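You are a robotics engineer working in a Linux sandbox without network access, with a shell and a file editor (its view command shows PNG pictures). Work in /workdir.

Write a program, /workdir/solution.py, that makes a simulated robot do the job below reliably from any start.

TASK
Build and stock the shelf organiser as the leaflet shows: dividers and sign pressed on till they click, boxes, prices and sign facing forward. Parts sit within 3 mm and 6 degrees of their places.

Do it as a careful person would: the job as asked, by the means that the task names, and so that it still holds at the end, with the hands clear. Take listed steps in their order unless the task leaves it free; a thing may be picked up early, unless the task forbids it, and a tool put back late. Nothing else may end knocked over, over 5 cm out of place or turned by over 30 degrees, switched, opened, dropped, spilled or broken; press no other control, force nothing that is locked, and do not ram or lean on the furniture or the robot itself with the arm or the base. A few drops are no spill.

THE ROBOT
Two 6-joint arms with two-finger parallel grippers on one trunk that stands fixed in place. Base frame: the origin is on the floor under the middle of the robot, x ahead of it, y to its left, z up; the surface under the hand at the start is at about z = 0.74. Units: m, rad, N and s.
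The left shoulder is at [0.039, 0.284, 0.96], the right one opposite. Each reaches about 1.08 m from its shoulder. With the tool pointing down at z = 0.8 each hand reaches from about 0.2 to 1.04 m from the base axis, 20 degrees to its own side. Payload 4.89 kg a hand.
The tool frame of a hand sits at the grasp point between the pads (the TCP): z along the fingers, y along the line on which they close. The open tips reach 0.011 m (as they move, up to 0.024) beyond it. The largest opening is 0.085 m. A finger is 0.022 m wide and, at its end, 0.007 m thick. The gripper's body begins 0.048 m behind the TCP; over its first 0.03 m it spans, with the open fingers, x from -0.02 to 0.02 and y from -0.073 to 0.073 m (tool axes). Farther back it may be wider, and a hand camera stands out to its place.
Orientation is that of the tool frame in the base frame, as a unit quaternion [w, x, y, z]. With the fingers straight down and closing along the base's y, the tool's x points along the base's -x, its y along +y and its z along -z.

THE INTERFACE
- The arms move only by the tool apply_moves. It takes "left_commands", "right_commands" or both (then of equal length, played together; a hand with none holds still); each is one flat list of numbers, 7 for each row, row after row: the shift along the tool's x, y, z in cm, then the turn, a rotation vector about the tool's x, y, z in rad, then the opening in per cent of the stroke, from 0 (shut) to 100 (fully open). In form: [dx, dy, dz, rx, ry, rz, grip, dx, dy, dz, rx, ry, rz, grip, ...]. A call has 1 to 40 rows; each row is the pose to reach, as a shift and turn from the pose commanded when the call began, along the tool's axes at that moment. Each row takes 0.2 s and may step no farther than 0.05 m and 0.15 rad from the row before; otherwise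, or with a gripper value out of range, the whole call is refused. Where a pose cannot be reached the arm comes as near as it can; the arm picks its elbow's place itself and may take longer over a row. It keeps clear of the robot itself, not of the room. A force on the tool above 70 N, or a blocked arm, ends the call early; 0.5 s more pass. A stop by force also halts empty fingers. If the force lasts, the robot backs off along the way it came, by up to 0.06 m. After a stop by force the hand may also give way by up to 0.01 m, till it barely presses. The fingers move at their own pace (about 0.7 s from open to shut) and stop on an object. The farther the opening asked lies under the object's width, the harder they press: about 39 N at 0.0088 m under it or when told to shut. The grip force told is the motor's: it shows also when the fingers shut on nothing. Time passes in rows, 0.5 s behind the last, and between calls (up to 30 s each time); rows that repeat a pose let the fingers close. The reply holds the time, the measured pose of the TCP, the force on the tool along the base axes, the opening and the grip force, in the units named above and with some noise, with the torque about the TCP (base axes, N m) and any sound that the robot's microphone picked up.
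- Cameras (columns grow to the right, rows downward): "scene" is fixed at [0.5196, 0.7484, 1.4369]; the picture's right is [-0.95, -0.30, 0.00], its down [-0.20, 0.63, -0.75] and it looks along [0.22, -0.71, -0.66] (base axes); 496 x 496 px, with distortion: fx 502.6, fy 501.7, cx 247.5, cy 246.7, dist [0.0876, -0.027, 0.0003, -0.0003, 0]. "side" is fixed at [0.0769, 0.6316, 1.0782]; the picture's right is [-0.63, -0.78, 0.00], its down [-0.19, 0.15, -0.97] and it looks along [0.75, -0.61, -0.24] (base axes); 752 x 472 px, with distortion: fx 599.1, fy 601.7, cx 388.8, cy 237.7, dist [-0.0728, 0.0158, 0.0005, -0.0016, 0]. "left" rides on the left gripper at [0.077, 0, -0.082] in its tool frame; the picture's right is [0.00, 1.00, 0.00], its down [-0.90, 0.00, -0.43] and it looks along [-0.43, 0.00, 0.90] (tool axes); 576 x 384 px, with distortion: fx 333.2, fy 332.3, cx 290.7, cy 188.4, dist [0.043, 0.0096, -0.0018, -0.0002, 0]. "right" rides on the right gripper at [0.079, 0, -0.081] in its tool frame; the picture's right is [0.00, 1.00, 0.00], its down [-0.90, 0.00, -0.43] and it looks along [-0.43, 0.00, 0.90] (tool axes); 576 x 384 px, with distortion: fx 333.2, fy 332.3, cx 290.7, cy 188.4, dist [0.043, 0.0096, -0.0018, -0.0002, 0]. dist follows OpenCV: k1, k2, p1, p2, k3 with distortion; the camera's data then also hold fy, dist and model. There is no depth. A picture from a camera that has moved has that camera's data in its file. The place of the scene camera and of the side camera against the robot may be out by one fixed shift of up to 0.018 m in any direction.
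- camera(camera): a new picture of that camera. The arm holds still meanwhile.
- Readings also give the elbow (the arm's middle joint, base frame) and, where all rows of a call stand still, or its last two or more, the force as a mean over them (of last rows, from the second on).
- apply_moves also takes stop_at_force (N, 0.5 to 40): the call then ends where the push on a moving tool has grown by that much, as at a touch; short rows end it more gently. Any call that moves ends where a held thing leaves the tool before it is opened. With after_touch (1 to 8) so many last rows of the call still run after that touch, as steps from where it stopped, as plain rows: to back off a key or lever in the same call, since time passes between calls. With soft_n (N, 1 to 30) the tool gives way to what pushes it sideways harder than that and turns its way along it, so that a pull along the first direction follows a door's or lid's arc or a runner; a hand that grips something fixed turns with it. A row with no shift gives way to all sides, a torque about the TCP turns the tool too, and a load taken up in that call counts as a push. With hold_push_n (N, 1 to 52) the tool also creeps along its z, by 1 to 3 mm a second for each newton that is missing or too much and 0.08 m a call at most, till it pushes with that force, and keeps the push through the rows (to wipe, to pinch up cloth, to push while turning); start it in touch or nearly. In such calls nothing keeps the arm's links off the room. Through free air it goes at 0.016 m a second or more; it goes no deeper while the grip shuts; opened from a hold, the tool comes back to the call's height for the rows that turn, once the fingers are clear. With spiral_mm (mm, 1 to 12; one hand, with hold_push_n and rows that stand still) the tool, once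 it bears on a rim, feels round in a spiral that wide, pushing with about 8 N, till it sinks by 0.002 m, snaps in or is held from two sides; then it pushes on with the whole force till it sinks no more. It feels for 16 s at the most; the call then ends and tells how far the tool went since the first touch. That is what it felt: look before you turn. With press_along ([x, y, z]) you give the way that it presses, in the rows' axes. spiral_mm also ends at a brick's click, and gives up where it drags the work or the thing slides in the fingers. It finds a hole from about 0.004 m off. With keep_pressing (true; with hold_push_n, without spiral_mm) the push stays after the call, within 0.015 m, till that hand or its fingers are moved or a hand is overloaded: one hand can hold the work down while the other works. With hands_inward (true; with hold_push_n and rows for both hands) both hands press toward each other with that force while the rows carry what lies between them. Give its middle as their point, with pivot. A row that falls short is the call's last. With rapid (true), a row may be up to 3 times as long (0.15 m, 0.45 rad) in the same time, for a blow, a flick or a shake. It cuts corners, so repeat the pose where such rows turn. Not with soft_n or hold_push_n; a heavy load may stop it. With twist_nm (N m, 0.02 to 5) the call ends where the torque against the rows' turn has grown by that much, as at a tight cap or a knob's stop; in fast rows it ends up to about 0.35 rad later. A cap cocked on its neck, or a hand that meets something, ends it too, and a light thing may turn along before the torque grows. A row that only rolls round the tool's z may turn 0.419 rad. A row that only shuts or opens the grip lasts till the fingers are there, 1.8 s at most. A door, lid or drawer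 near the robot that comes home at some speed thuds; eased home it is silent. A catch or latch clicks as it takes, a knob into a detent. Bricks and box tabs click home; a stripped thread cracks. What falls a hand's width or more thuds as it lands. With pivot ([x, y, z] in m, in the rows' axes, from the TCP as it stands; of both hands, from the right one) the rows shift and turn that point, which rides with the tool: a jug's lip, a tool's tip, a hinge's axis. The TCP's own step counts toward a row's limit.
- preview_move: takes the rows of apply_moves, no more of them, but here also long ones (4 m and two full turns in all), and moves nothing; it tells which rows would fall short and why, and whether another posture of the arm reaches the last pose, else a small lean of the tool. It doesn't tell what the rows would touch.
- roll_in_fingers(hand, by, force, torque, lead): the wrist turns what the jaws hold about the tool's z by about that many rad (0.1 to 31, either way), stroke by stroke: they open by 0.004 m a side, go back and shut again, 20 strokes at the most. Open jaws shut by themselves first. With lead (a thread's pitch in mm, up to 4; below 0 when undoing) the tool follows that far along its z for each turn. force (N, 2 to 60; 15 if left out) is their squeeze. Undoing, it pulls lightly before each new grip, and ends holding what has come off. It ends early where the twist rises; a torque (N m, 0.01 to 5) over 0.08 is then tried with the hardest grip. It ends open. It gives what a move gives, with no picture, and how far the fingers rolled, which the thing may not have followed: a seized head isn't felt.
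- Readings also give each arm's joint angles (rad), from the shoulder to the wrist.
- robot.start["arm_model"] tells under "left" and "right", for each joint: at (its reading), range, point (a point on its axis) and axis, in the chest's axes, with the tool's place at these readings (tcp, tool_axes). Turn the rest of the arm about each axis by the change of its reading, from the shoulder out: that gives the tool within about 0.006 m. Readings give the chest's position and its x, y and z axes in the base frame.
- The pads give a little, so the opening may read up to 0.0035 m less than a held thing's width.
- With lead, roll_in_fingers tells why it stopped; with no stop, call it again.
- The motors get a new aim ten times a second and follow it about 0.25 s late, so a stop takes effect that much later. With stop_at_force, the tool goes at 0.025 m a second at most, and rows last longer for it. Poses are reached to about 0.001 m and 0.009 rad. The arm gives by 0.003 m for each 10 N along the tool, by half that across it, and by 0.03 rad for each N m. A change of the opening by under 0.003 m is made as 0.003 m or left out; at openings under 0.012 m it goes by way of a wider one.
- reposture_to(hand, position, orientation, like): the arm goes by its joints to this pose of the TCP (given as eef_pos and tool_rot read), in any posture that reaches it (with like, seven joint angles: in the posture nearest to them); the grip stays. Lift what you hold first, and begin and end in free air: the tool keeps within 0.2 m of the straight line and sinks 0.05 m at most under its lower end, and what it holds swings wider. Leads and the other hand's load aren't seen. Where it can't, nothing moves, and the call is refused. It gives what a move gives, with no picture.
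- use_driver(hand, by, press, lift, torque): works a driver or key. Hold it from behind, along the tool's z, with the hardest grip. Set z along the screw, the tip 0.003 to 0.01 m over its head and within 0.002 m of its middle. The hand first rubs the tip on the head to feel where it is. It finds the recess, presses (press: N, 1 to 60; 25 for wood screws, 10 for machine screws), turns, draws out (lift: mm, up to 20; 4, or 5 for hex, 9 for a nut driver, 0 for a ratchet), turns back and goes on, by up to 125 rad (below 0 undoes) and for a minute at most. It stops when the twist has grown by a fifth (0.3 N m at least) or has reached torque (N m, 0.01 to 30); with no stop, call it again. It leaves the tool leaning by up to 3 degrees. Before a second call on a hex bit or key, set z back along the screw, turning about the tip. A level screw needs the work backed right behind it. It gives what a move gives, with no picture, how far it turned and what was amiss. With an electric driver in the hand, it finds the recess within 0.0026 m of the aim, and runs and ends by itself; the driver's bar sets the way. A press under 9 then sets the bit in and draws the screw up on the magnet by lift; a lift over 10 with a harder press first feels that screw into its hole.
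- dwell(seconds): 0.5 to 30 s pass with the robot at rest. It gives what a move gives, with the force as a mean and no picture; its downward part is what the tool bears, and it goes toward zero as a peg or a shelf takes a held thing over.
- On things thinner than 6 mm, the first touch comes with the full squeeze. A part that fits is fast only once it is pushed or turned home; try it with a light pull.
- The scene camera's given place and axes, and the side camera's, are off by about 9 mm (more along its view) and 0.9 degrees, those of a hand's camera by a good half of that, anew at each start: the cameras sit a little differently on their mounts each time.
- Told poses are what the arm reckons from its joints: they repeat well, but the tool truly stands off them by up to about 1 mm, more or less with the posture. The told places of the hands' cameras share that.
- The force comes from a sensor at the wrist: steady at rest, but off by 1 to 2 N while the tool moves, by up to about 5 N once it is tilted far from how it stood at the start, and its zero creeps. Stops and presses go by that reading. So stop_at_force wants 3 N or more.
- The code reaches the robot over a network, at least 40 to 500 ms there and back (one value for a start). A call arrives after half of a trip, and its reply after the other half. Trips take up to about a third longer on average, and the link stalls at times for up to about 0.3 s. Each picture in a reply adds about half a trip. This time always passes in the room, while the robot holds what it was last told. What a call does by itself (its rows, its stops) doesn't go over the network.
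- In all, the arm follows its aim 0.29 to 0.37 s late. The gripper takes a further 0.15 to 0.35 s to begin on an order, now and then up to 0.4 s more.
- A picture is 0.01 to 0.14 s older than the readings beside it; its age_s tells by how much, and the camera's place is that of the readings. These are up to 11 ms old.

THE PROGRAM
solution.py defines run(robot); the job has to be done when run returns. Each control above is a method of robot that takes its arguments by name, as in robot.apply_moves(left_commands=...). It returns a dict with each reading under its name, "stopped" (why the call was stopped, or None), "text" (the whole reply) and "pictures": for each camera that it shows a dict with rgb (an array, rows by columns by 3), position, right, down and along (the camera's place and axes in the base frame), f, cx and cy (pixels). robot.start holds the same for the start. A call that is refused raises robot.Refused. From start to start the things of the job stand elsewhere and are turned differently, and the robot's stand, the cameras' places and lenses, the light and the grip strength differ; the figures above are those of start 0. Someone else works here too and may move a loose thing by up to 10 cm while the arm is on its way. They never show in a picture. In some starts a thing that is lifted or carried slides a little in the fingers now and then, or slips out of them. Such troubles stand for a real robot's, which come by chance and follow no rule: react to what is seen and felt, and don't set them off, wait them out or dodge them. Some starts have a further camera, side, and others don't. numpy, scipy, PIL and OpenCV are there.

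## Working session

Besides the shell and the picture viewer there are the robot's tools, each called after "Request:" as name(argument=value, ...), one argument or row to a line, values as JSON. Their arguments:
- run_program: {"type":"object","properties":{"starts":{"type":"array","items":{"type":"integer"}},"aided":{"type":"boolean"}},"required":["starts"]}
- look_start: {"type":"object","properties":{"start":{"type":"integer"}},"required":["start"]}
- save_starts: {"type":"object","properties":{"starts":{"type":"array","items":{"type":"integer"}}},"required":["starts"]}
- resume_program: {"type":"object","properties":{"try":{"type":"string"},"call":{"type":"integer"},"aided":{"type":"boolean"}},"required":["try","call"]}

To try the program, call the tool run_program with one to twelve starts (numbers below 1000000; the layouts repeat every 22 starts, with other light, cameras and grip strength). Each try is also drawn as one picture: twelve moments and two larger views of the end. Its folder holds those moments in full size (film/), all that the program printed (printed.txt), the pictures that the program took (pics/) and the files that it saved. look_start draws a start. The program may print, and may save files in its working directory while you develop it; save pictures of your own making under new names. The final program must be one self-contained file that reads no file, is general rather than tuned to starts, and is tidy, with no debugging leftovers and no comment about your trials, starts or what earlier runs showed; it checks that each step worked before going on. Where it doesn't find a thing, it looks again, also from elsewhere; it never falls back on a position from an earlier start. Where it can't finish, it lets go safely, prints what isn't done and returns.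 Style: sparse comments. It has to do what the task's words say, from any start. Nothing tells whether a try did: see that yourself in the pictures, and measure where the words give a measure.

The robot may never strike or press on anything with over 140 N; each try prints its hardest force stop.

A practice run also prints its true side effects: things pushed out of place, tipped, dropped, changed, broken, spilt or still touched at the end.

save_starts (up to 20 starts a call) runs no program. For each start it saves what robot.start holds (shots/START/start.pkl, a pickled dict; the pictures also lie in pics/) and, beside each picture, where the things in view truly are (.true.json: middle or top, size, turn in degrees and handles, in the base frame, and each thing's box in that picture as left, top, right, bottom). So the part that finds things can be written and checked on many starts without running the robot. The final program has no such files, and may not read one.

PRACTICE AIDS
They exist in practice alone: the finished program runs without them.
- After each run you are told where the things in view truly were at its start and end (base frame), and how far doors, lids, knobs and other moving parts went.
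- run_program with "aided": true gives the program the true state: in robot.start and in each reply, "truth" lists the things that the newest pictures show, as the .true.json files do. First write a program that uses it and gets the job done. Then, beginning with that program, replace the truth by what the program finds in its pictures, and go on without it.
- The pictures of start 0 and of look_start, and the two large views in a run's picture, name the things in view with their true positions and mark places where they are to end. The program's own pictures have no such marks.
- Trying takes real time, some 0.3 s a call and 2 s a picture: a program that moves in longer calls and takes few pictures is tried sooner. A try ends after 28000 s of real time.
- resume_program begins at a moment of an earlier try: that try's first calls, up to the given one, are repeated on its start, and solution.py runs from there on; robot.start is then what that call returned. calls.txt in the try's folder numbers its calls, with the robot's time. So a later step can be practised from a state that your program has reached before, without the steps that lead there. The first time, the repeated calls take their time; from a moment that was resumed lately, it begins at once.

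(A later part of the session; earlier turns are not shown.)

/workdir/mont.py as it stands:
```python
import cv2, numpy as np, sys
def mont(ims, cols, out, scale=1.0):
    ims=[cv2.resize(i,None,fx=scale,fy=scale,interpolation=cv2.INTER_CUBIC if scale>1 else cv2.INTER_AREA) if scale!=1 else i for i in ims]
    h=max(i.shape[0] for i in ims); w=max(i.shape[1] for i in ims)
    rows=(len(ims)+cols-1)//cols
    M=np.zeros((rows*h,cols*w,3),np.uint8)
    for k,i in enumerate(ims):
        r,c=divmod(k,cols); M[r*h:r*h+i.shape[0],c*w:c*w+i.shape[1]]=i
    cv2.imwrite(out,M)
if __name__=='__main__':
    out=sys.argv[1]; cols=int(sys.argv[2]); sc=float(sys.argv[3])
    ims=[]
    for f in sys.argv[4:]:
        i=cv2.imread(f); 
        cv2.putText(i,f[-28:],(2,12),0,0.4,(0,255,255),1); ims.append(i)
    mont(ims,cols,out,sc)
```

View /workdir/tmp/a.png

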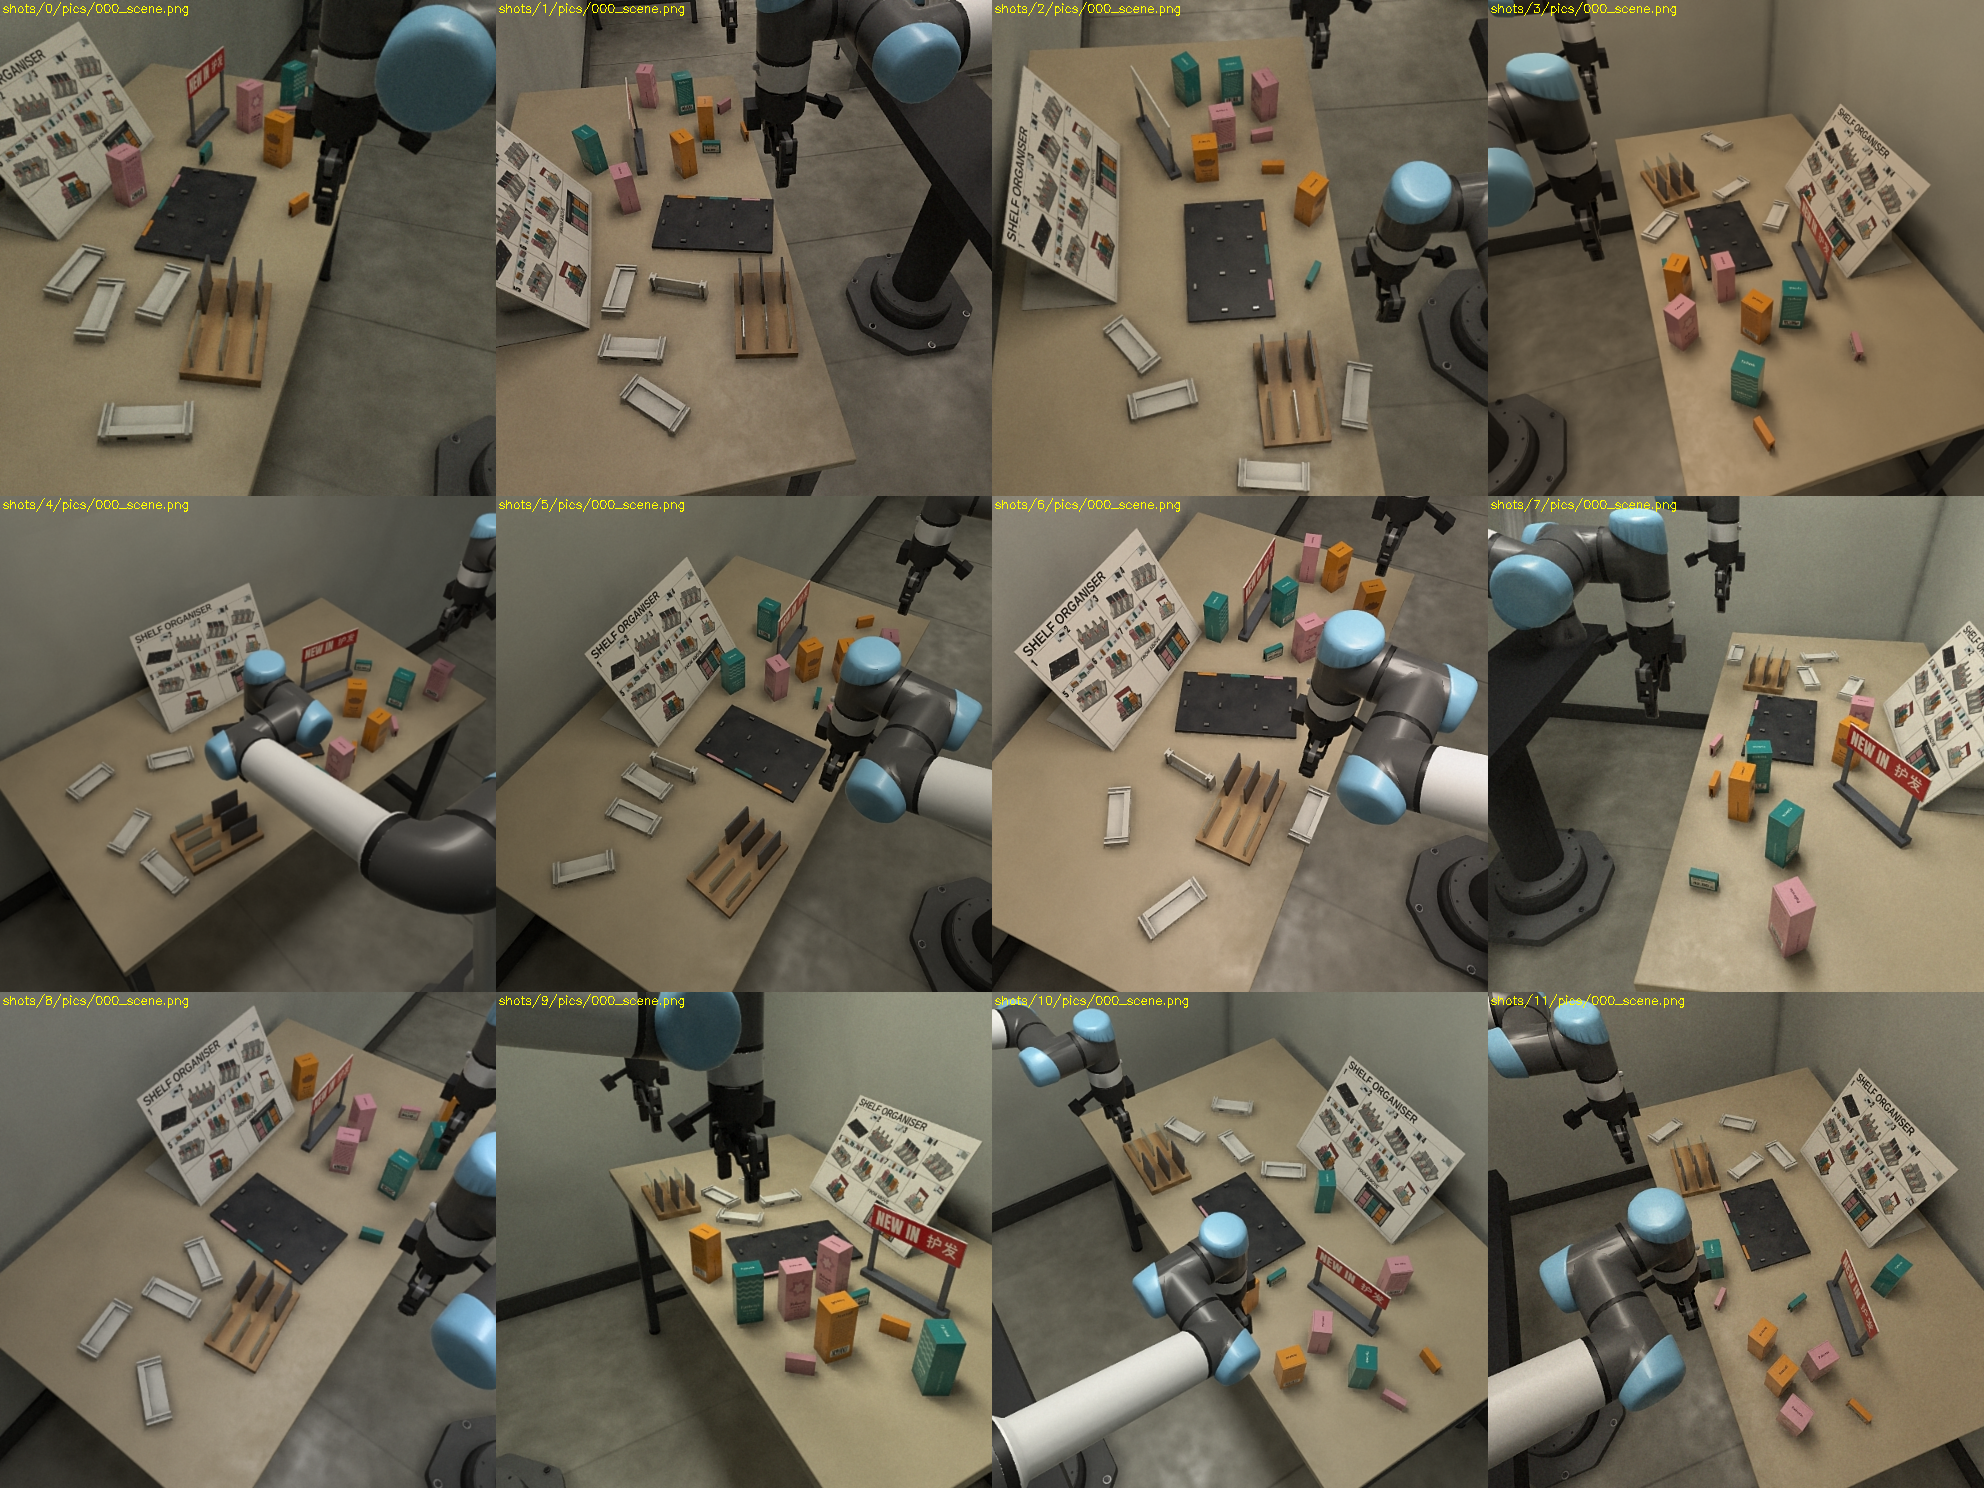

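View /workdir/tmp/b.png

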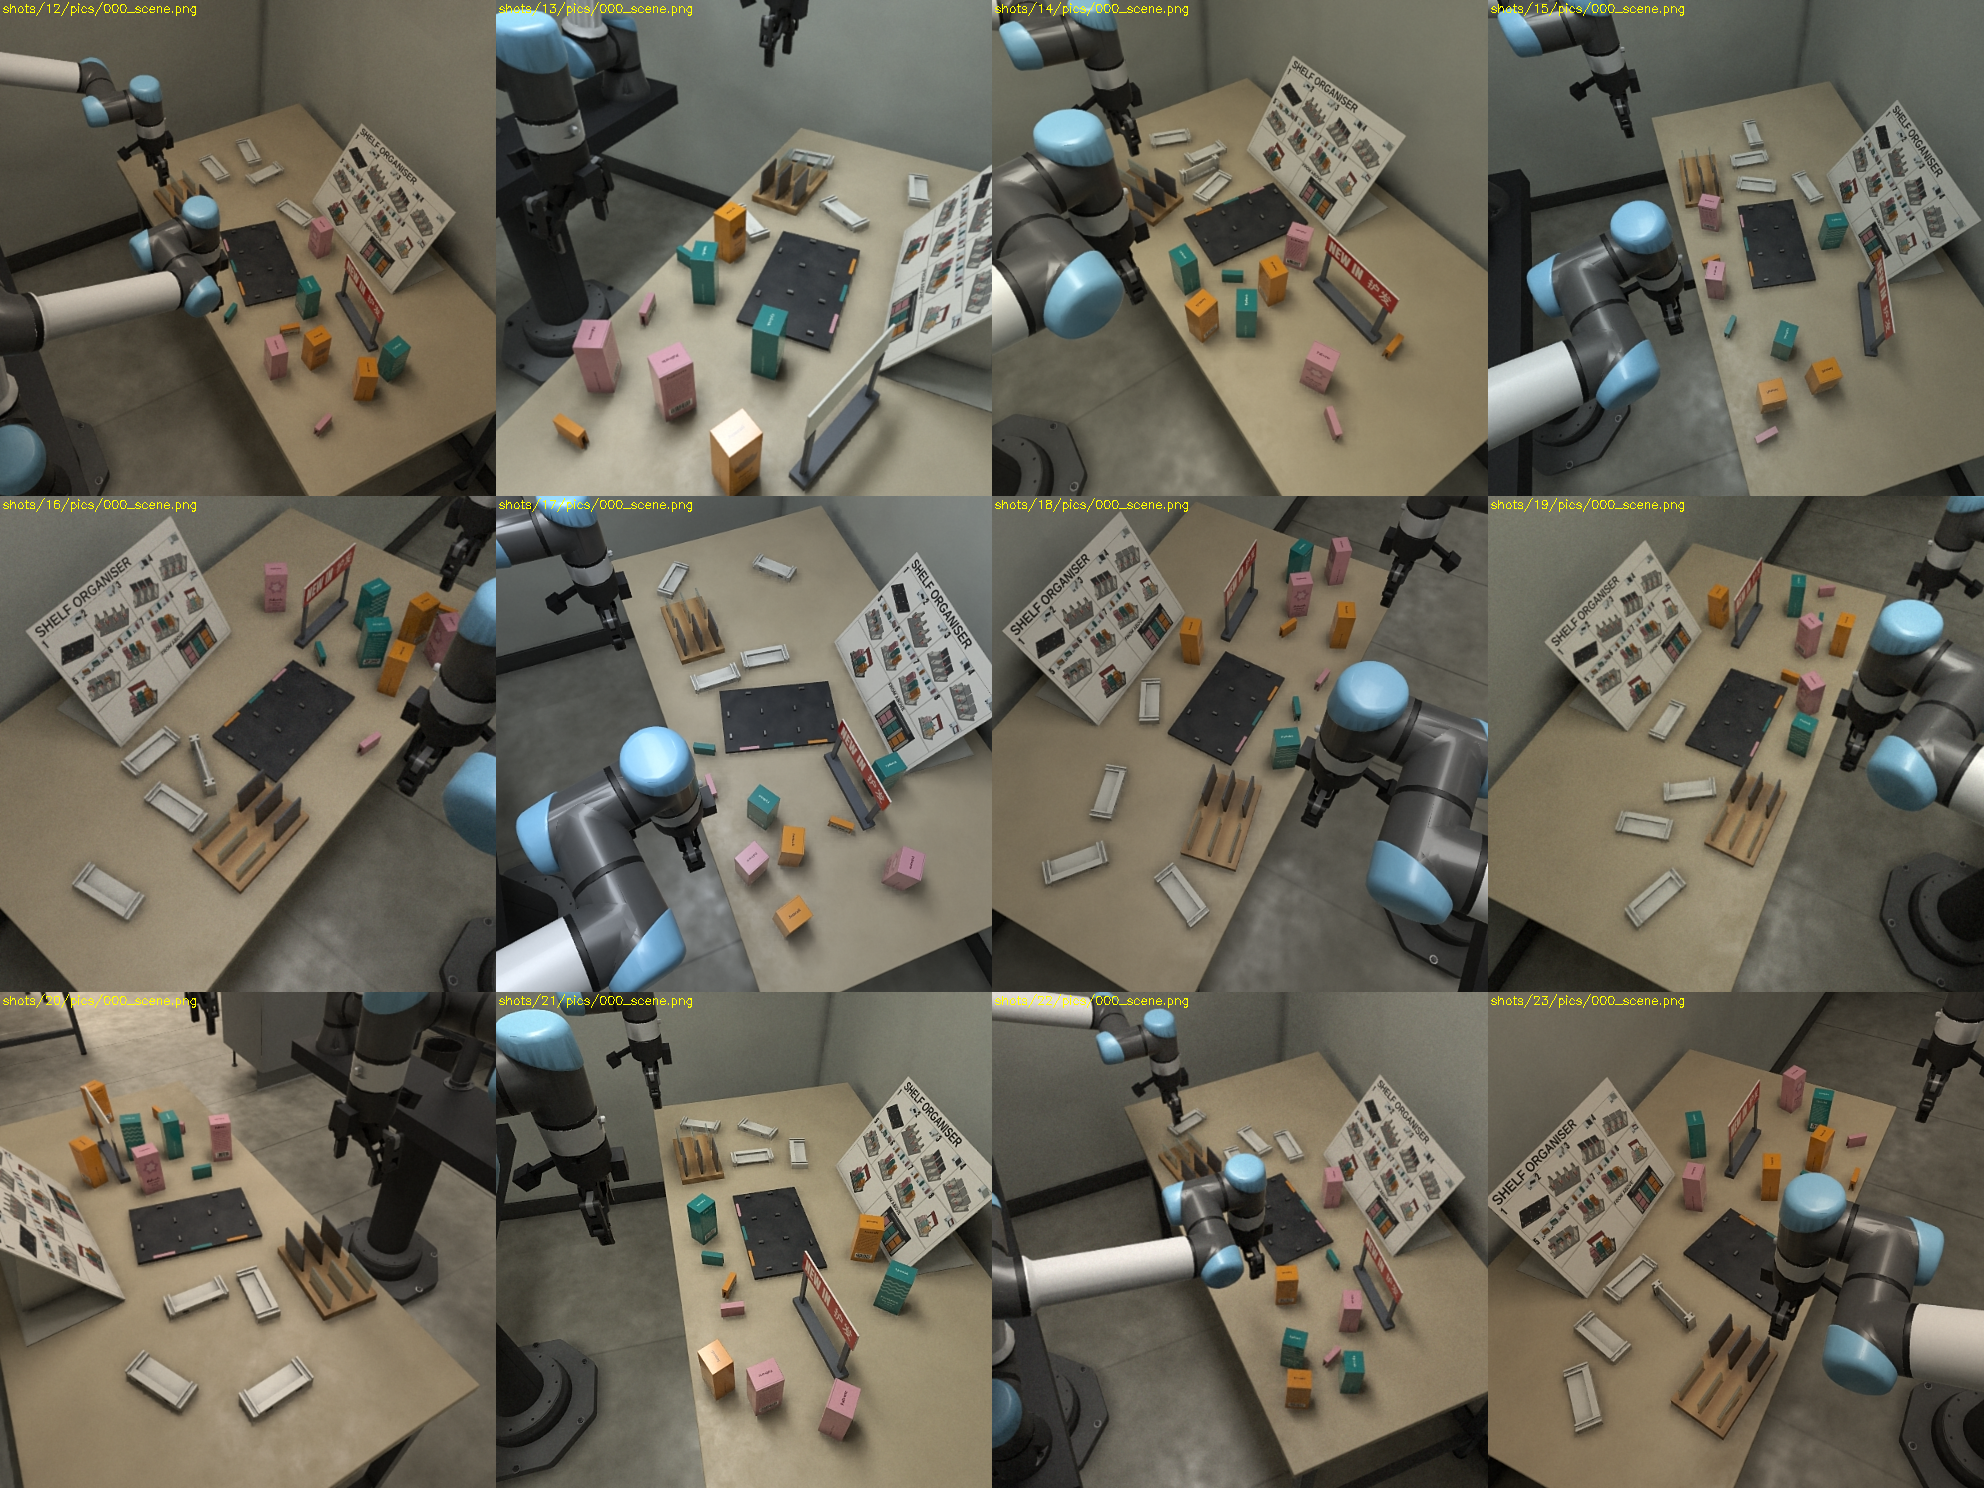

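```bash
cd /workdir; python3 - <<'E'
import json,pickle,collections,numpy as np
names=collections.Counter()
for s in range(40):
    d=pickle.load(open(f'shots/{s}/start.pkl','rb'))
    T={}
    for c in d['pictures']:
        for x in json.load(open(f'/workdir/shots/{s}/pics/000_{c}.true.json'))['things']:
            T[(x['name'],tuple(x['centre']))]=x
    for k in T: names[k[0]]+=1
    b=[x for x in T.values() if 'base' in x['name']][0]
    bx=np.array([x['centre'] for x in T.values() if 'box' in x['name'] or 'clip' in x['name']])
    st=[x for x in T.values() if 'stop' in x['name']]
    print(s,b['centre'],b['yaw'],'| boxes x',bx[:,0].min(),bx[:,0].max(),'y',bx[:,1].min(),bx[:,1].max(),'| rack',np.mean([x['centre'] for x in st],0).round(2),st[0]['yaw'], d['left_eef_pos'],d['right_eef_pos'],d['chest position'], [(c,p['rgb'].shape[:2],p['f']) for c,p in d['pictures'].items() if c in('left',)])
print(names)
E
```

```text
0 [0.876, -0.032, 0.75] 95.0 | boxes x 0.681 1.038 y -0.555 -0.03 | rack [0.71 0.25 0.78] -78.0 [0.5806, 0.2032, 1.0232] [0.6429, -0.4018, 1.0828] [-0.0001, -0.0, 0.96] [('left', (384, 576), 333.2)]
1 [0.762, 0.111, 0.75] -14.0 | boxes x 0.624 1.061 y -0.466 0.005 | rack [0.7  0.39 0.78] -99.0 [0.6685, 0.3064, 1.0776] [0.6594, -0.2692, 1.0431] [-0.0, 0.0, 0.96] [('left', (384, 576), 333.2)]
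2 [0.845, 0.07, 0.75] -90.0 | boxes x 0.657 0.912 y -0.405 0.131 | rack [0.75 0.37 0.78] -89.0 [0.6134, 0.3037, 1.0183] [0.6469, -0.2313, 1.0426] [-0.0, 0.0001, 0.9601] [('left', (384, 576), 333.2)]
3 [0.845, 0.1, 0.75] -90.0 | boxes x 0.659 1.017 y -0.456 0.011 | rack [0.74 0.39 0.78] -78.0 [0.5759, 0.3474, 1.0723] [0.5372, -0.1613, 1.0596] [-0.0, -0.0, 0.96] [('left', (384, 576), 333.2)]
4 [0.897, 0.041, 0.75] -115.0 | boxes x 0.657 0.939 y -0.489 0.092 | rack [0.73 0.35 0.78] -98.0 [0.6757, 0.2613, 1.0103] [0.681, -0.4098, 1.0421] [0.0001, -0.0001, 0.9601] [('left', (384, 576), 333.2)]
5 [0.821, 0.114, 0.75] 179.0 | boxes x 0.663 1.016 y -0.472 -0.047 | rack [0.72 0.4  0.78] -100.0 [0.5963, 0.2283, 0.9997] [0.635, -0.245, 1.0505] [0.0003, 0.0001, 0.96] [('left', (384, 576), 333.2)]
6 [0.878, 0.047, 0.75] 21.0 | boxes x 0.684 1.028 y -0.462 -0.135 | rack [0.75 0.3  0.78] -90.0 [0.6408, 0.232, 0.9814] [0.665, -0.2481, 1.0275] [0.0001, 0.0, 0.96] [('left', (384, 576), 333.2)]
7 [0.809, 0.084, 0.75] -94.0 | boxes x 0.645 1.001 y -0.505 0.062 | rack [0.76 0.36 0.78] -96.0 [0.6263, 0.239, 1.0241] [0.5677, -0.2294, 1.0109] [0.0, -0.0, 0.96] [('left', (384, 576), 333.2)]
8 [0.88, 0.01, 0.75] 174.0 | boxes x 0.675 1.083 y -0.535 -0.089 | rack [0.79 0.25 0.78] -85.0 [0.5364, 0.1634, 1.0633] [0.631, -0.2367, 0.9938] [0.0, -0.0001, 0.9599] [('left', (384, 576), 333.2)]
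9 [0.878, -0.111, 0.75] -9.0 | boxes x 0.654 0.892 y -0.559 -0.104 | rack [0.7  0.28 0.78] -94.0 [0.6437, 0.1735, 1.0209] [0.6255, -0.3262, 1.0741] [-0.0001, -0.0001, 0.9599] [('left', (384, 576), 333.2)]
10 [0.826, 0.091, 0.75] -89.0 | boxes x 0.67 1.032 y -0.499 0.029 | rack [0.72 0.4  0.78] -92.0 [0.6069, 0.3365, 1.011] [0.566, -0.2382, 1.0156] [-0.0, 0.0002, 0.9601] [('left', (384, 576), 333.2)]
11 [0.862, 0.117, 0.75] -91.0 | boxes x 0.66 1.084 y -0.435 0.016 | rack [0.74 0.39 0.78] -95.0 [0.5507, 0.2412, 1.0509] [0.5708, -0.164, 1.015] [0.0001, -0.0, 0.9601] [('left', (384, 576), 333.2)]
12 [0.827, -0.02, 0.75] -101.0 | boxes x 0.659 1.003 y -0.548 -0.058 | rack [0.72 0.29 0.78] -84.0 [0.6173, 0.2231, 0.9884] [0.56, -0.2256, 0.9935] [0.0001, -0.0, 0.96] [('left', (384, 576), 333.2)]
13 [0.888, -0.047, 0.75] 97.0 | boxes x 0.645 0.954 y -0.516 -0.035 | rack [0.72 0.26 0.78] -91.0 [0.6506, 0.2819, 1.0672] [0.6147, -0.3325, 0.982] [0.0, -0.0, 0.9601] [('left', (384, 576), 333.2)]
14 [0.912, 0.011, 0.75] 176.0 | boxes x 0.652 0.969 y -0.522 -0.075 | rack [0.72 0.25 0.78] -71.0 [0.694, 0.1891, 0.9973] [0.5238, -0.1996, 1.0512] [-0.0002, 0.0001, 0.96] [('left', (384, 576), 333.2)]
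15 [0.859, 0.094, 0.75] -98.0 | boxes x 0.655 1.013 y -0.391 0.21 | rack [0.7  0.39 0.78] -96.0 [0.5358, 0.3557, 1.0605] [0.5422, -0.1404, 1.0063] [0.0002, 0.0, 0.9601] [('left', (384, 576), 333.2)]
16 [0.84, 0.095, 0.75] 90.0 | boxes x 0.654 1.084 y -0.407 0.045 | rack [0.72 0.36 0.78] -92.0 [0.5117, 0.2301, 1.0569] [0.6815, -0.2113, 1.0244] [0.0001, -0.0, 0.9601] [('left', (384, 576), 333.2)]
17 [0.875, 0.107, 0.75] -15.0 | boxes x 0.649 1.02 y -0.349 0.08 | rack [0.76 0.45 0.78] -90.0 [0.5591, 0.2827, 1.0168] [0.5655, -0.1842, 1.033] [0.0, 0.0, 0.9602] [('left', (384, 576), 333.2)]
18 [0.848, 0.052, 0.75] -91.0 | boxes x 0.659 1.005 y -0.494 0.126 | rack [0.72 0.33 0.78] -80.0 [0.5373, 0.3031, 1.0639] [0.5906, -0.2303, 1.0138] [0.0, -0.0001, 0.96] [('left', (384, 576), 333.2)]
19 [0.851, -0.049, 0.75] -91.0 | boxes x 0.663 1.056 y -0.62 -0.021 | rack [0.71 0.22 0.78] -92.0 [0.5457, 0.1298, 1.0518] [0.5082, -0.3288, 0.9878] [-0.0, 0.0001, 0.9602] [('left', (384, 576), 333.2)]
20 [0.866, 0.087, 0.75] 167.0 | boxes x 0.68 1.022 y -0.47 -0.07 | rack [0.69 0.37 0.78] -95.0 [0.6572, 0.3679, 1.0223] [0.6406, -0.2662, 1.044] [-0.0001, 0.0001, 0.9601] [('left', (384, 576), 333.2)]
21 [0.87, -0.009, 0.75] -91.0 | boxes x 0.652 1.059 y -0.495 0.017 | rack [0.71 0.32 0.78] -89.0 [0.6217, 0.3094, 0.9808] [0.518, -0.2136, 1.0823] [-0.0001, 0.0001, 0.9599] [('left', (384, 576), 333.2)]
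22 [0.876, -0.032, 0.75] 95.0 | boxes x 0.681 1.038 y -0.555 -0.03 | rack [0.71 0.25 0.78] -78.0 [0.6734, 0.2694, 0.9789] [0.6451, -0.3235, 1.0609] [0.0001, -0.0001, 0.96] [('left', (384, 576), 333.2)]
23 [0.762, 0.112, 0.75] -14.0 | boxes x 0.624 1.061 y -0.465 0.005 | rack [0.7  0.39 0.78] -99.0 [0.6097, 0.3211, 0.9798] [0.5245, -0.1964, 1.0628] [0.0001, 0.0001, 0.9599] [('left', (384, 576), 333.2)]
24 [0.845, 0.07, 0.75] -90.0 | boxes x 0.657 0.912 y -0.405 0.131 | rack [0.75 0.37 0.78] -89.0 [0.5796, 0.2576, 1.0633] [0.6494, -0.1946, 0.9937] [-0.0001, 0.0001, 0.9601] [('left', (384, 576), 333.2)]
25 [0.845, 0.1, 0.75] -90.0 | boxes x 0.659 1.017 y -0.456 0.011 | rack [0.74 0.39 0.78] -78.0 [0.687, 0.403, 1.0512] [0.5532, -0.0928, 0.9917] [-0.0, 0.0001, 0.9601] [('left', (384, 576), 333.2)]
26 [0.897, 0.041, 0.75] -115.0 | boxes x 0.657 0.939 y -0.489 0.092 | rack [0.73 0.35 0.78] -98.0 [0.6022, 0.2686, 1.0331] [0.5188, -0.2126, 1.0088] [-0.0001, -0.0001, 0.9598] [('left', (384, 576), 333.2)]
27 [0.821, 0.114, 0.75] 179.0 | boxes x 0.663 1.016 y -0.472 -0.047 | rack [0.72 0.4  0.78] -100.0 [0.664, 0.3862, 1.0045] [0.5316, -0.1782, 1.0523] [-0.0002, 0.0, 0.96] [('left', (384, 576), 333.2)]
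28 [0.878, 0.047, 0.75] 21.0 | boxes x 0.684 1.028 y -0.462 -0.135 | rack [0.75 0.3  0.78] -90.0 [0.6442, 0.1912, 1.0807] [0.7056, -0.3549, 1.0419] [-0.0, 0.0001, 0.96] [('left', (384, 576), 333.2)]
29 [0.809, 0.084, 0.75] -94.0 | boxes x 0.645 1.001 y -0.505 0.062 | rack [0.76 0.36 0.78] -96.0 [0.6049, 0.1914, 1.0652] [0.4895, -0.2734, 1.0864] [0.0001, -0.0001, 0.96] [('left', (384, 576), 333.2)]
30 [0.88, 0.01, 0.75] 174.0 | boxes x 0.675 1.083 y -0.535 -0.089 | rack [0.79 0.25 0.78] -85.0 [0.6523, 0.2718, 0.9885] [0.6407, -0.3556, 0.9915] [-0.0, 0.0001, 0.96] [('left', (384, 576), 333.2)]
31 [0.878, -0.11, 0.75] -9.0 | boxes x 0.654 0.892 y -0.559 -0.104 | rack [0.7  0.28 0.78] -94.0 [0.6516, 0.209, 0.9839] [0.5836, -0.3826, 0.9924] [0.0, 0.0, 0.9601] [('left', (384, 576), 333.2)]
32 [0.826, 0.091, 0.75] -89.0 | boxes x 0.67 1.032 y -0.499 0.029 | rack [0.72 0.4  0.78] -92.0 [0.5254, 0.1949, 1.0687] [0.6112, -0.1988, 1.007] [0.0001, -0.0002, 0.96] [('left', (384, 576), 333.2)]
33 [0.862, 0.117, 0.75] -91.0 | boxes x 0.66 1.084 y -0.435 0.016 | rack [0.74 0.39 0.78] -95.0 [0.6203, 0.3155, 1.0092] [0.6813, -0.3048, 1.0457] [0.0001, -0.0, 0.96] [('left', (384, 576), 333.2)]
34 [0.827, -0.02, 0.75] -101.0 | boxes x 0.659 1.003 y -0.548 -0.058 | rack [0.72 0.29 0.78] -84.0 [0.6828, 0.3401, 1.0613] [0.6435, -0.2943, 1.0178] [-0.0001, 0.0001, 0.9599] [('left', (384, 576), 333.2)]
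35 [0.888, -0.047, 0.75] 97.0 | boxes x 0.645 0.954 y -0.516 -0.035 | rack [0.72 0.26 0.78] -91.0 [0.5765, 0.1995, 1.0101] [0.6386, -0.2558, 1.0799] [-0.0, 0.0001, 0.9599] [('left', (384, 576), 333.2)]
36 [0.912, 0.011, 0.75] 176.0 | boxes x 0.652 0.969 y -0.522 -0.075 | rack [0.72 0.25 0.78] -71.0 [0.5339, 0.1707, 1.0565] [0.516, -0.2198, 1.0651] [-0.0001, -0.0, 0.9601] [('left', (384, 576), 333.2)]
37 [0.859, 0.094, 0.75] -98.0 | boxes x 0.655 1.013 y -0.391 0.21 | rack [0.7  0.39 0.78] -96.0 [0.679, 0.3648, 1.0327] [0.6091, -0.1798, 1.0153] [-0.0002, 0.0, 0.96] [('left', (384, 576), 333.2)]
38 [0.84, 0.095, 0.75] 90.0 | boxes x 0.654 1.084 y -0.407 0.045 | rack [0.72 0.36 0.78] -92.0 [0.6726, 0.3266, 1.0406] [0.6388, -0.266, 1.0144] [0.0, -0.0001, 0.9601] [('left', (384, 576), 333.2)]
39 [0.875, 0.107, 0.75] -15.0 | boxes x 0.649 1.02 y -0.349 0.08 | rack [0.76 0.45 0.78] -90.0 [0.5418, 0.2704, 1.0715] [0.5427, -0.1396, 1.043] [-0.0, 0.0001, 0.9599] [('left', (384, 576), 333.2)]
Counter({'clear front stop': 120, 'grey back stop': 120, 'pink rose mask box': 80, 'teal sea spray box': 80, 'orange ginger tonic box': 80, 'shelf organiser base': 40, 'pink price clip': 40, 'teal price clip': 40, 'orange price clip': 40})
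```

```bash
cd /workdir; cat > lib0.py <<'E'
import numpy as np, cv2, pickle, time
from scipy.spatial.transform import Rotation as Rot
def qR(q): return Rot.from_quat([q[1],q[2],q[3],q[0]]).as_matrix()
def Rq(R):
    q=Rot.from_matrix(R).as_quat(); return [q[3],q[0],q[1],q[2]]
DOWN=np.diag([-1.,1,-1])
def Rz(a): return Rot.from_euler('z',a,degrees=True).as_matrix()
def Ry(a): return Rot.from_euler('y',a,degrees=True).as_matrix()
def Rx(a): return Rot.from_euler('x',a,degrees=True).as_matrix()
class Bot:
    def __init__(s,robot):
        s.r=robot; s.last=robot.start; s.grip={'left':100,'right':100}; s.n=0
    def pose(s,h): return np.array(s.last[h+'_eef_pos']),qR(s.last[h+'_tool_rot'])
    def move(s,h,p=None,R=None,grip=None,step=0.04,astep=0.13,**kw):
        while True:
            p0,R0=s.pose(h)
            p1=p0 if p is None else np.array(p,float); R1=R0 if R is None else R
            if grip is not None: s.grip[h]=grip
            d=R0.T@(p1-p0); w=Rot.from_matrix(R0.T@R1).as_rotvec()
            n=max(1,int(np.ceil(max(np.linalg.norm(d)/step,np.linalg.norm(w)/astep))))
            rows=[]
            for i in range(1,min(n,40)+1):
                rows+=list(d*100*i/n)+list(w*i/n)+[s.grip[h]]
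            s.last=s.r.apply_moves(**{h+'_commands':[float(x) for x in rows]},**kw)
            if s.last['stopped']: print('stopped',s.last['stopped'])
            if n<=40 or s.last['stopped']: return s.last
    def snap(s,c,name):
        r=s.r.camera(camera=c); p=r['pictures'][c]
        p=dict(p); p['reading']={k:v for k,v in s.last.items() if k not in('pictures',)}
        pickle.dump(p,open(name+'.pkl','wb')); cv2.imwrite(name+'.png',p['rgb'][...,::-1]); return r
    def cam_to(s,h,eye,target,up=(1,0,0)):
        along=np.array(target,float)-eye; along/=np.linalg.norm(along)
        right=np.cross(np.array(up,float),along); right/=np.linalg.norm(right); down=np.cross(along,right)
        C=np.array([right,down,along]).T
        T=np.array([[0,1,0],[-.9026,0,-.4305],[-.4305,0,.9026]]).T
        R=C@T.T; p=np.array(eye)-R@np.array([0.078,0,-0.0815])
        return s.move(h,p,R)
E
cat lib0.py > solution.py; cat >> solution.py <<'E'
def run(robot):
    b=Bot(robot)
    t=time.time()
    r=b.move('left',[0.7,0.1,1.05],Ry(-25)@DOWN); print(r['text']); print(r.keys(), r['pictures'].keys(), time.time()-t)
    r=b.snap('left','l0'); print(r['text'], r.keys(), time.time()-t)
    b.move('left',[0.85,0.1,1.02],Ry(-35)@DOWN); b.snap('left','l1')
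    b.move('left',[0.95,0.15,1.02],Ry(-35)@DOWN); b.snap('left','l2')
    b.move('left',[0.95,0.0,1.02],Ry(-35)@DOWN); b.snap('left','l3')
    print(b.last['text'])
E
```

```text
(no output)
```

Request:
run_program(
  starts=[2],
  aided=true,
)

```text
start 2: the program ran to its end; ended at 7 s after 8 calls; force stops 0; side effects: none; picture: runs/003_start2/film.png
truly, at the start (base frame, m): shelf organiser base middle [0.845, 0.07, 0.75], turned -90.0 degrees; clear front stop middle [0.701, 0.425, 0.776], turned -89.0 degrees; clear front stop middle [0.746, 0.426, 0.776], turned -89.0 degrees; clear front stop middle [0.791, 0.426, 0.776], turned -89.0 degrees; grey back stop middle [0.703, 0.321, 0.786], turned -89.0 degrees; grey back stop middle [0.748, 0.322, 0.786], turned -89.0 degrees; grey back stop middle [0.793, 0.322, 0.786], turned -89.0 degrees; pink rose mask box middle [0.835, -0.246, 0.8], turned 9.0 degrees; pink rose mask box middle [0.728, -0.34, 0.8], turned 112.0 degrees; pink price clip middle [0.741, -0.255, 0.758], turned 8.0 degrees; teal sea spray box middle [0.912, -0.405, 0.8], turned 121.0 degrees; teal sea spray box middle [0.804, -0.389, 0.8], turned 6.0 degrees; teal price clip middle [0.671, 0.131, 0.758], turned 59.0 degrees; orange ginger tonic box middle [0.879, -0.162, 0.8], turned -177.0 degrees; orange ginger tonic box middle [0.657, -0.032, 0.8], turned -133.0 degrees; orange price clip middle [0.725, -0.157, 0.758], turned -4.0 degrees
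truly, at the end (base frame, m): shelf organiser base middle [0.845, 0.07, 0.75], turned -90.0 degrees; clear front stop middle [0.701, 0.425, 0.776], turned -89.0 degrees; clear front stop middle [0.746, 0.426, 0.776], turned -89.0 degrees; clear front stop middle [0.791, 0.426, 0.776], turned -89.0 degrees; grey back stop middle [0.703, 0.321, 0.786], turned -89.0 degrees; grey back stop middle [0.748, 0.322, 0.786], turned -89.0 degrees; grey back stop middle [0.793, 0.322, 0.786], turned -89.0 degrees; pink rose mask box middle [0.835, -0.246, 0.8], turned 9.0 degrees; pink rose mask box middle [0.728, -0.34, 0.8], turned 112.0 degrees; pink price clip middle [0.741, -0.255, 0.758], turned 8.0 degrees; teal sea spray box middle [0.912, -0.405, 0.8], turned 121.0 degrees; teal sea spray box middle [0.804, -0.389, 0.8], turned 6.0 degrees; teal price clip middle [0.671, 0.131, 0.758], turned 59.0 degrees; orange ginger tonic box middle [0.879, -0.162, 0.8], turned -177.0 degrees; orange ginger tonic box middle [0.657, -0.032, 0.8], turned -133.0 degrees; orange price clip middle [0.725, -0.157, 0.758], turned -4.0 degrees
t: 1.9
left_eef_pos: [0.7004, 0.0995, 1.0501]
left_tool_rot: [0.216, -0.003, 0.976, 0.0]
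left_ft_force: [-0.4, -0.4, -0.5]
left_ft_torque: [0.04, -0.1, 0.04]
left_finger_gap: 0.0851
left_grasp_force: 0.0
left_joint angles: [0.323, 0.361, 0.0, 1.543, 2.321, 1.709, 0.298]
left_elbow: [0.2, 0.3659, 1.3581]
right_eef_pos: [0.6468, -0.2309, 1.0425]
right_tool_rot: [0.0, 0.002, 1.0, 0.002]
right_ft_force: [-0.1, 0.1, -0.1]
right_ft_torque: [-0.01, -0.01, 0.0]
right_finger_gap: 0.0851
right_grasp_force: 0.1
right_joint angles: [0.091, 0.283, 0.0, 1.503, 1.785, 1.567, 0.094]
right_elbow: [0.1769, -0.402, 1.3681]
left joints allow a turn about the tool's z of: [3.316, -2.618]
chest position: [-0.0, 0.0002, 0.9601]
chest axes: [[1.0, 0.0, 0.0], [0.0, 1.0, -0.0001], [0.0, 0.0001, 1.0]]
dict_keys(['stopped', 'text', 't', 'left_eef_pos', 'left_tool_rot', 'left_ft_force', 'left_ft_torque', 'left_finger_gap', 'left_grasp_force', 'left_joint angles', 'left_elbow', 'right_eef_pos', 'right_tool_rot', 'right_ft_force', 'right_ft_torque', 'right_finger_gap', 'right_grasp_force', 'right_joint angles', 'right_elbow', "left joints allow a turn about the tool's z of", 'chest position', 'chest axes', 'truth', 'pictures']) dict_keys([]) 1.0257577896118164
taken dict_keys(['stopped', 'text', 'taken', 'truth', 'pictures']) 1.6077649593353271
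t: 7.1
left_eef_pos: [0.9498, -0.0001, 1.0191]
left_tool_rot: [0.302, 0.001, 0.953, 0.0]
left_ft_force: [-0.8, -0.2, -0.5]
left_ft_torque: [0.03, -0.16, 0.02]
left_finger_gap: 0.0851
left_grasp_force: 0.0
left_joint angles: [0.353, 1.075, 0.0, 0.496, 2.154, 1.772, 0.291]
left_elbow: [0.4089, 0.2841, 1.1621]
right_eef_pos: [0.6467, -0.2316, 1.0426]
right_tool_rot: [0.0, 0.002, 1.0, 0.002]
right_ft_force: [-0.3, -0.1, -0.2]
right_ft_torque: [0.02, -0.05, 0.01]
right_finger_gap: 0.0851
right_grasp_force: 0.0
right_joint angles: [0.091, 0.283, 0.0, 1.503, 1.785, 1.567, 0.093]
right_elbow: [0.1769, -0.402, 1.3681]
left joints allow a turn about the tool's z of: [3.316, -2.618]
chest position: [-0.0001, -0.0001, 0.9601]
chest axes: [[1.0, -0.0003, 0.0001], [0.0003, 1.0, 0.0001], [-0.0001, -0.0001, 1.0]]
```

```bash
cd /workdir; ls -R runs | head -40; cat runs/003_start2/calls.txt; python3 mont.py tmp/a.png 2 1.6 runs/003_start2/l?.png
```

```text
runs:
003_start2

runs/003_start2:
calls.txt
film
film.png
l0.pkl
l0.png
l1.pkl
l1.png
l2.pkl
l2.png
l3.pkl
l3.png
pics
printed.txt
solution.py

runs/003_start2/film:
00_0s.png
01_0s.png
02_0s.png
03_5s.png
04_5s.png
05_5s.png
06_5s.png
07_5s.png
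08_5s.png
09_7s.png
10_7s.png
11_7s.png

runs/003_start2/pics:
000_left.json
000_left.png
000_right.json
000_right.png
000_scene.json
000_scene.png
1 1.9 s apply_moves
2 2.1 s camera
3 3.7 s apply_moves
4 3.9 s camera
5 5.3 s apply_moves
6 5.4 s camera
7 7.1 s apply_moves
8 7.3 s camera
```

View /workdir/tmp/a.png

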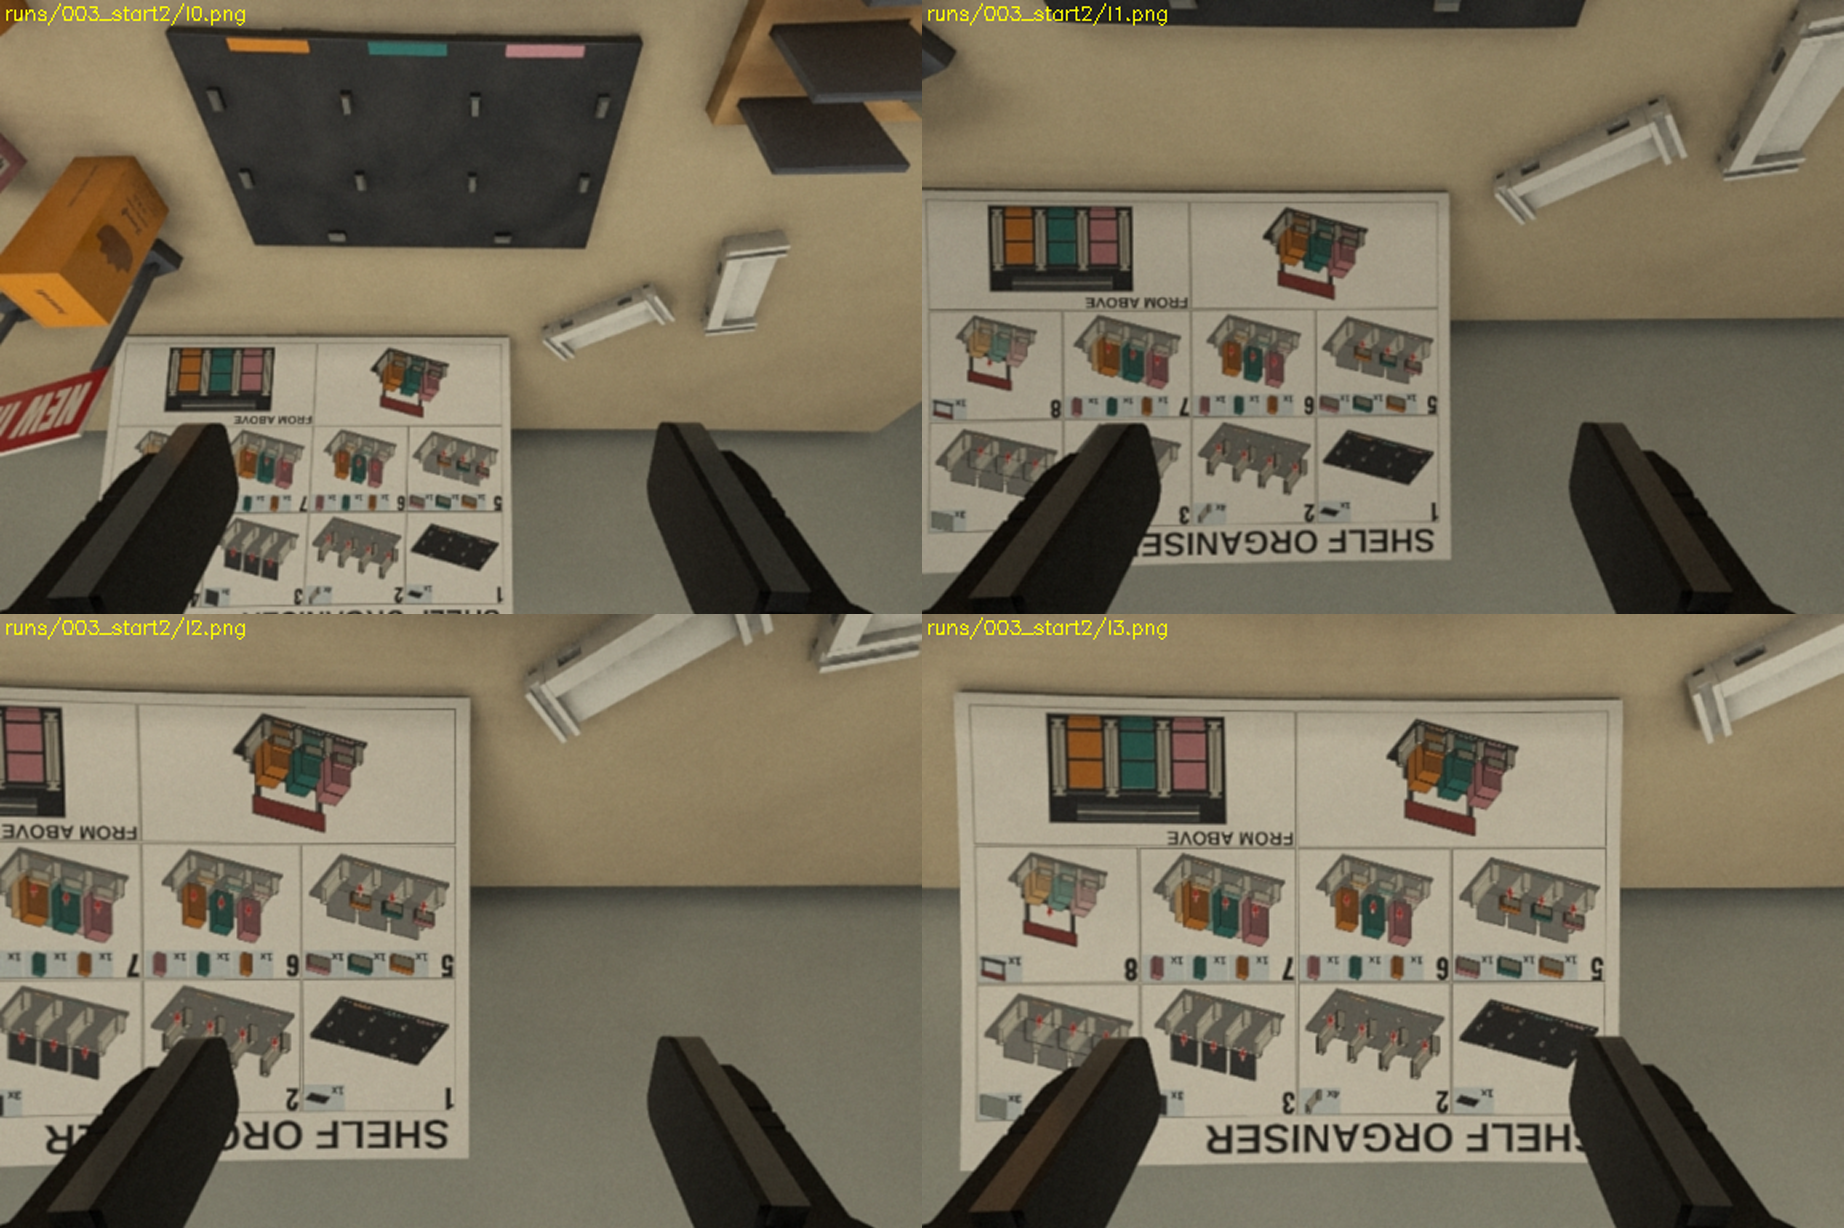

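View /workdir/runs/003_start2/film.png

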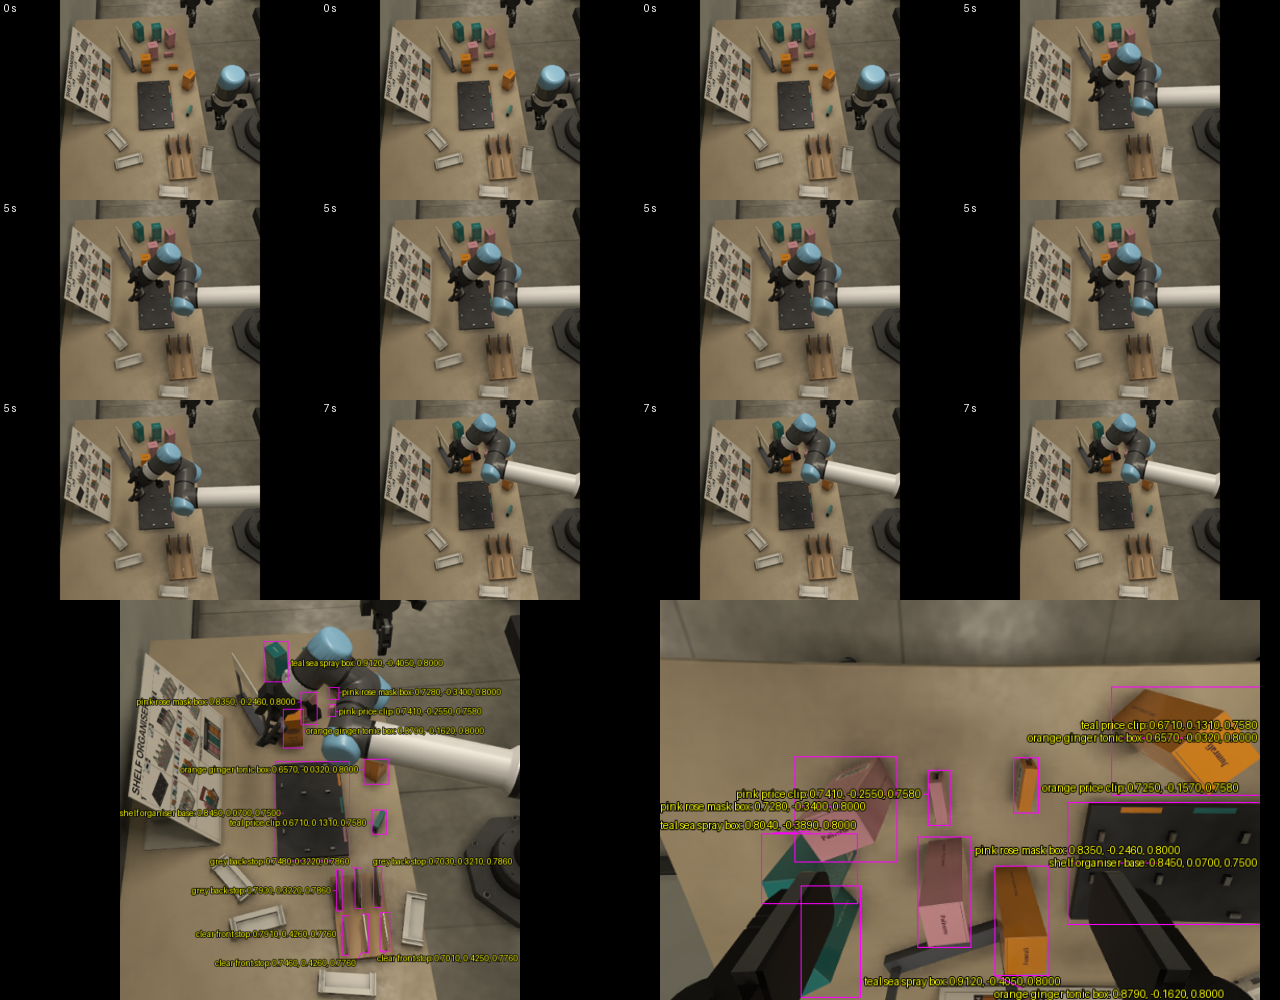

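```bash
cd /workdir; cat > geo.py <<'E'
import numpy as np, cv2, pickle
def K(p): return np.array([[p['f'],0,p['cx']],[0,p['fy'],p['cy']],[0,0,1]])
def CR(p): return np.array([p['right'],p['down'],p['along']])
def ray(p,uv):
    n=cv2.undistortPoints(np.array(uv,float).reshape(-1,1,2),K(p),np.array(p['dist'],float)).reshape(-1,2)
    d=np.c_[n,np.ones(len(n))]@CR(p); return d/np.linalg.norm(d,axis=1)[:,None]
def onz(p,uv,z):
    d=ray(p,uv); o=np.array(p['position']); return o+d*((z-o[2])/d[:,2])[:,None]
def proj(p,X):
    Xc=(np.array(X,float).reshape(-1,3)-p['position'])@CR(p).T
    return cv2.projectPoints(Xc,np.zeros(3),np.zeros(3),K(p),np.array(p['dist'],float))[0].reshape(-1,2)
def tri(obs):
    A=np.zeros((3,3));b=np.zeros(3)
    for p,uv in obs:
        d=ray(p,uv)[0];M=np.eye(3)-np.outer(d,d);A+=M;b+=M@p['position']
    return np.linalg.solve(A,b)
def load(f): return pickle.load(open(f,'rb'))
E
python3 - <<'E'
from geo import *
R='runs/003_start2/'
l0,l1,l2,l3=[load(R+f'l{i}.pkl') for i in range(4)]
s=1.6
print(tri([(l1,[(1449-922)/s,192/s]),(l2,[469/s,(698-614)/s]),(l3,[(1622-922)/s,(699-614)/s]),(l0,[509/s,337/s])]))
print(tri([(l1,[(1451-922)/s,558/s]),(l2,[469/s,(1158-614)/s])]))
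print(onz(l3,[(955-922)/s,(692-614)/s],0.742))
print(onz(l0,[[544/s,330/s],[655/s,286/s],[711/s,335/s],[785/s,235/s]],0.76))
im=cv2.rotate(cv2.imread(R+'l3.png'),cv2.ROTATE_180)[30:340,130:570]
cv2.imwrite('tmp/a.png',cv2.resize(im,None,fx=4,fy=4,interpolation=cv2.INTER_CUBIC))
E
```

```text
[1.07518742 0.1505711  0.74851139]
[1.23394278 0.15148139 1.00783375]
[[ 1.07886166 -0.27659991  0.742     ]]
[[1.04541194 0.18305099 0.76      ]
 [0.97500105 0.27876455 0.76      ]
 [1.05321383 0.35860488 0.76      ]
 [0.90993871 0.36781245 0.76      ]]
```

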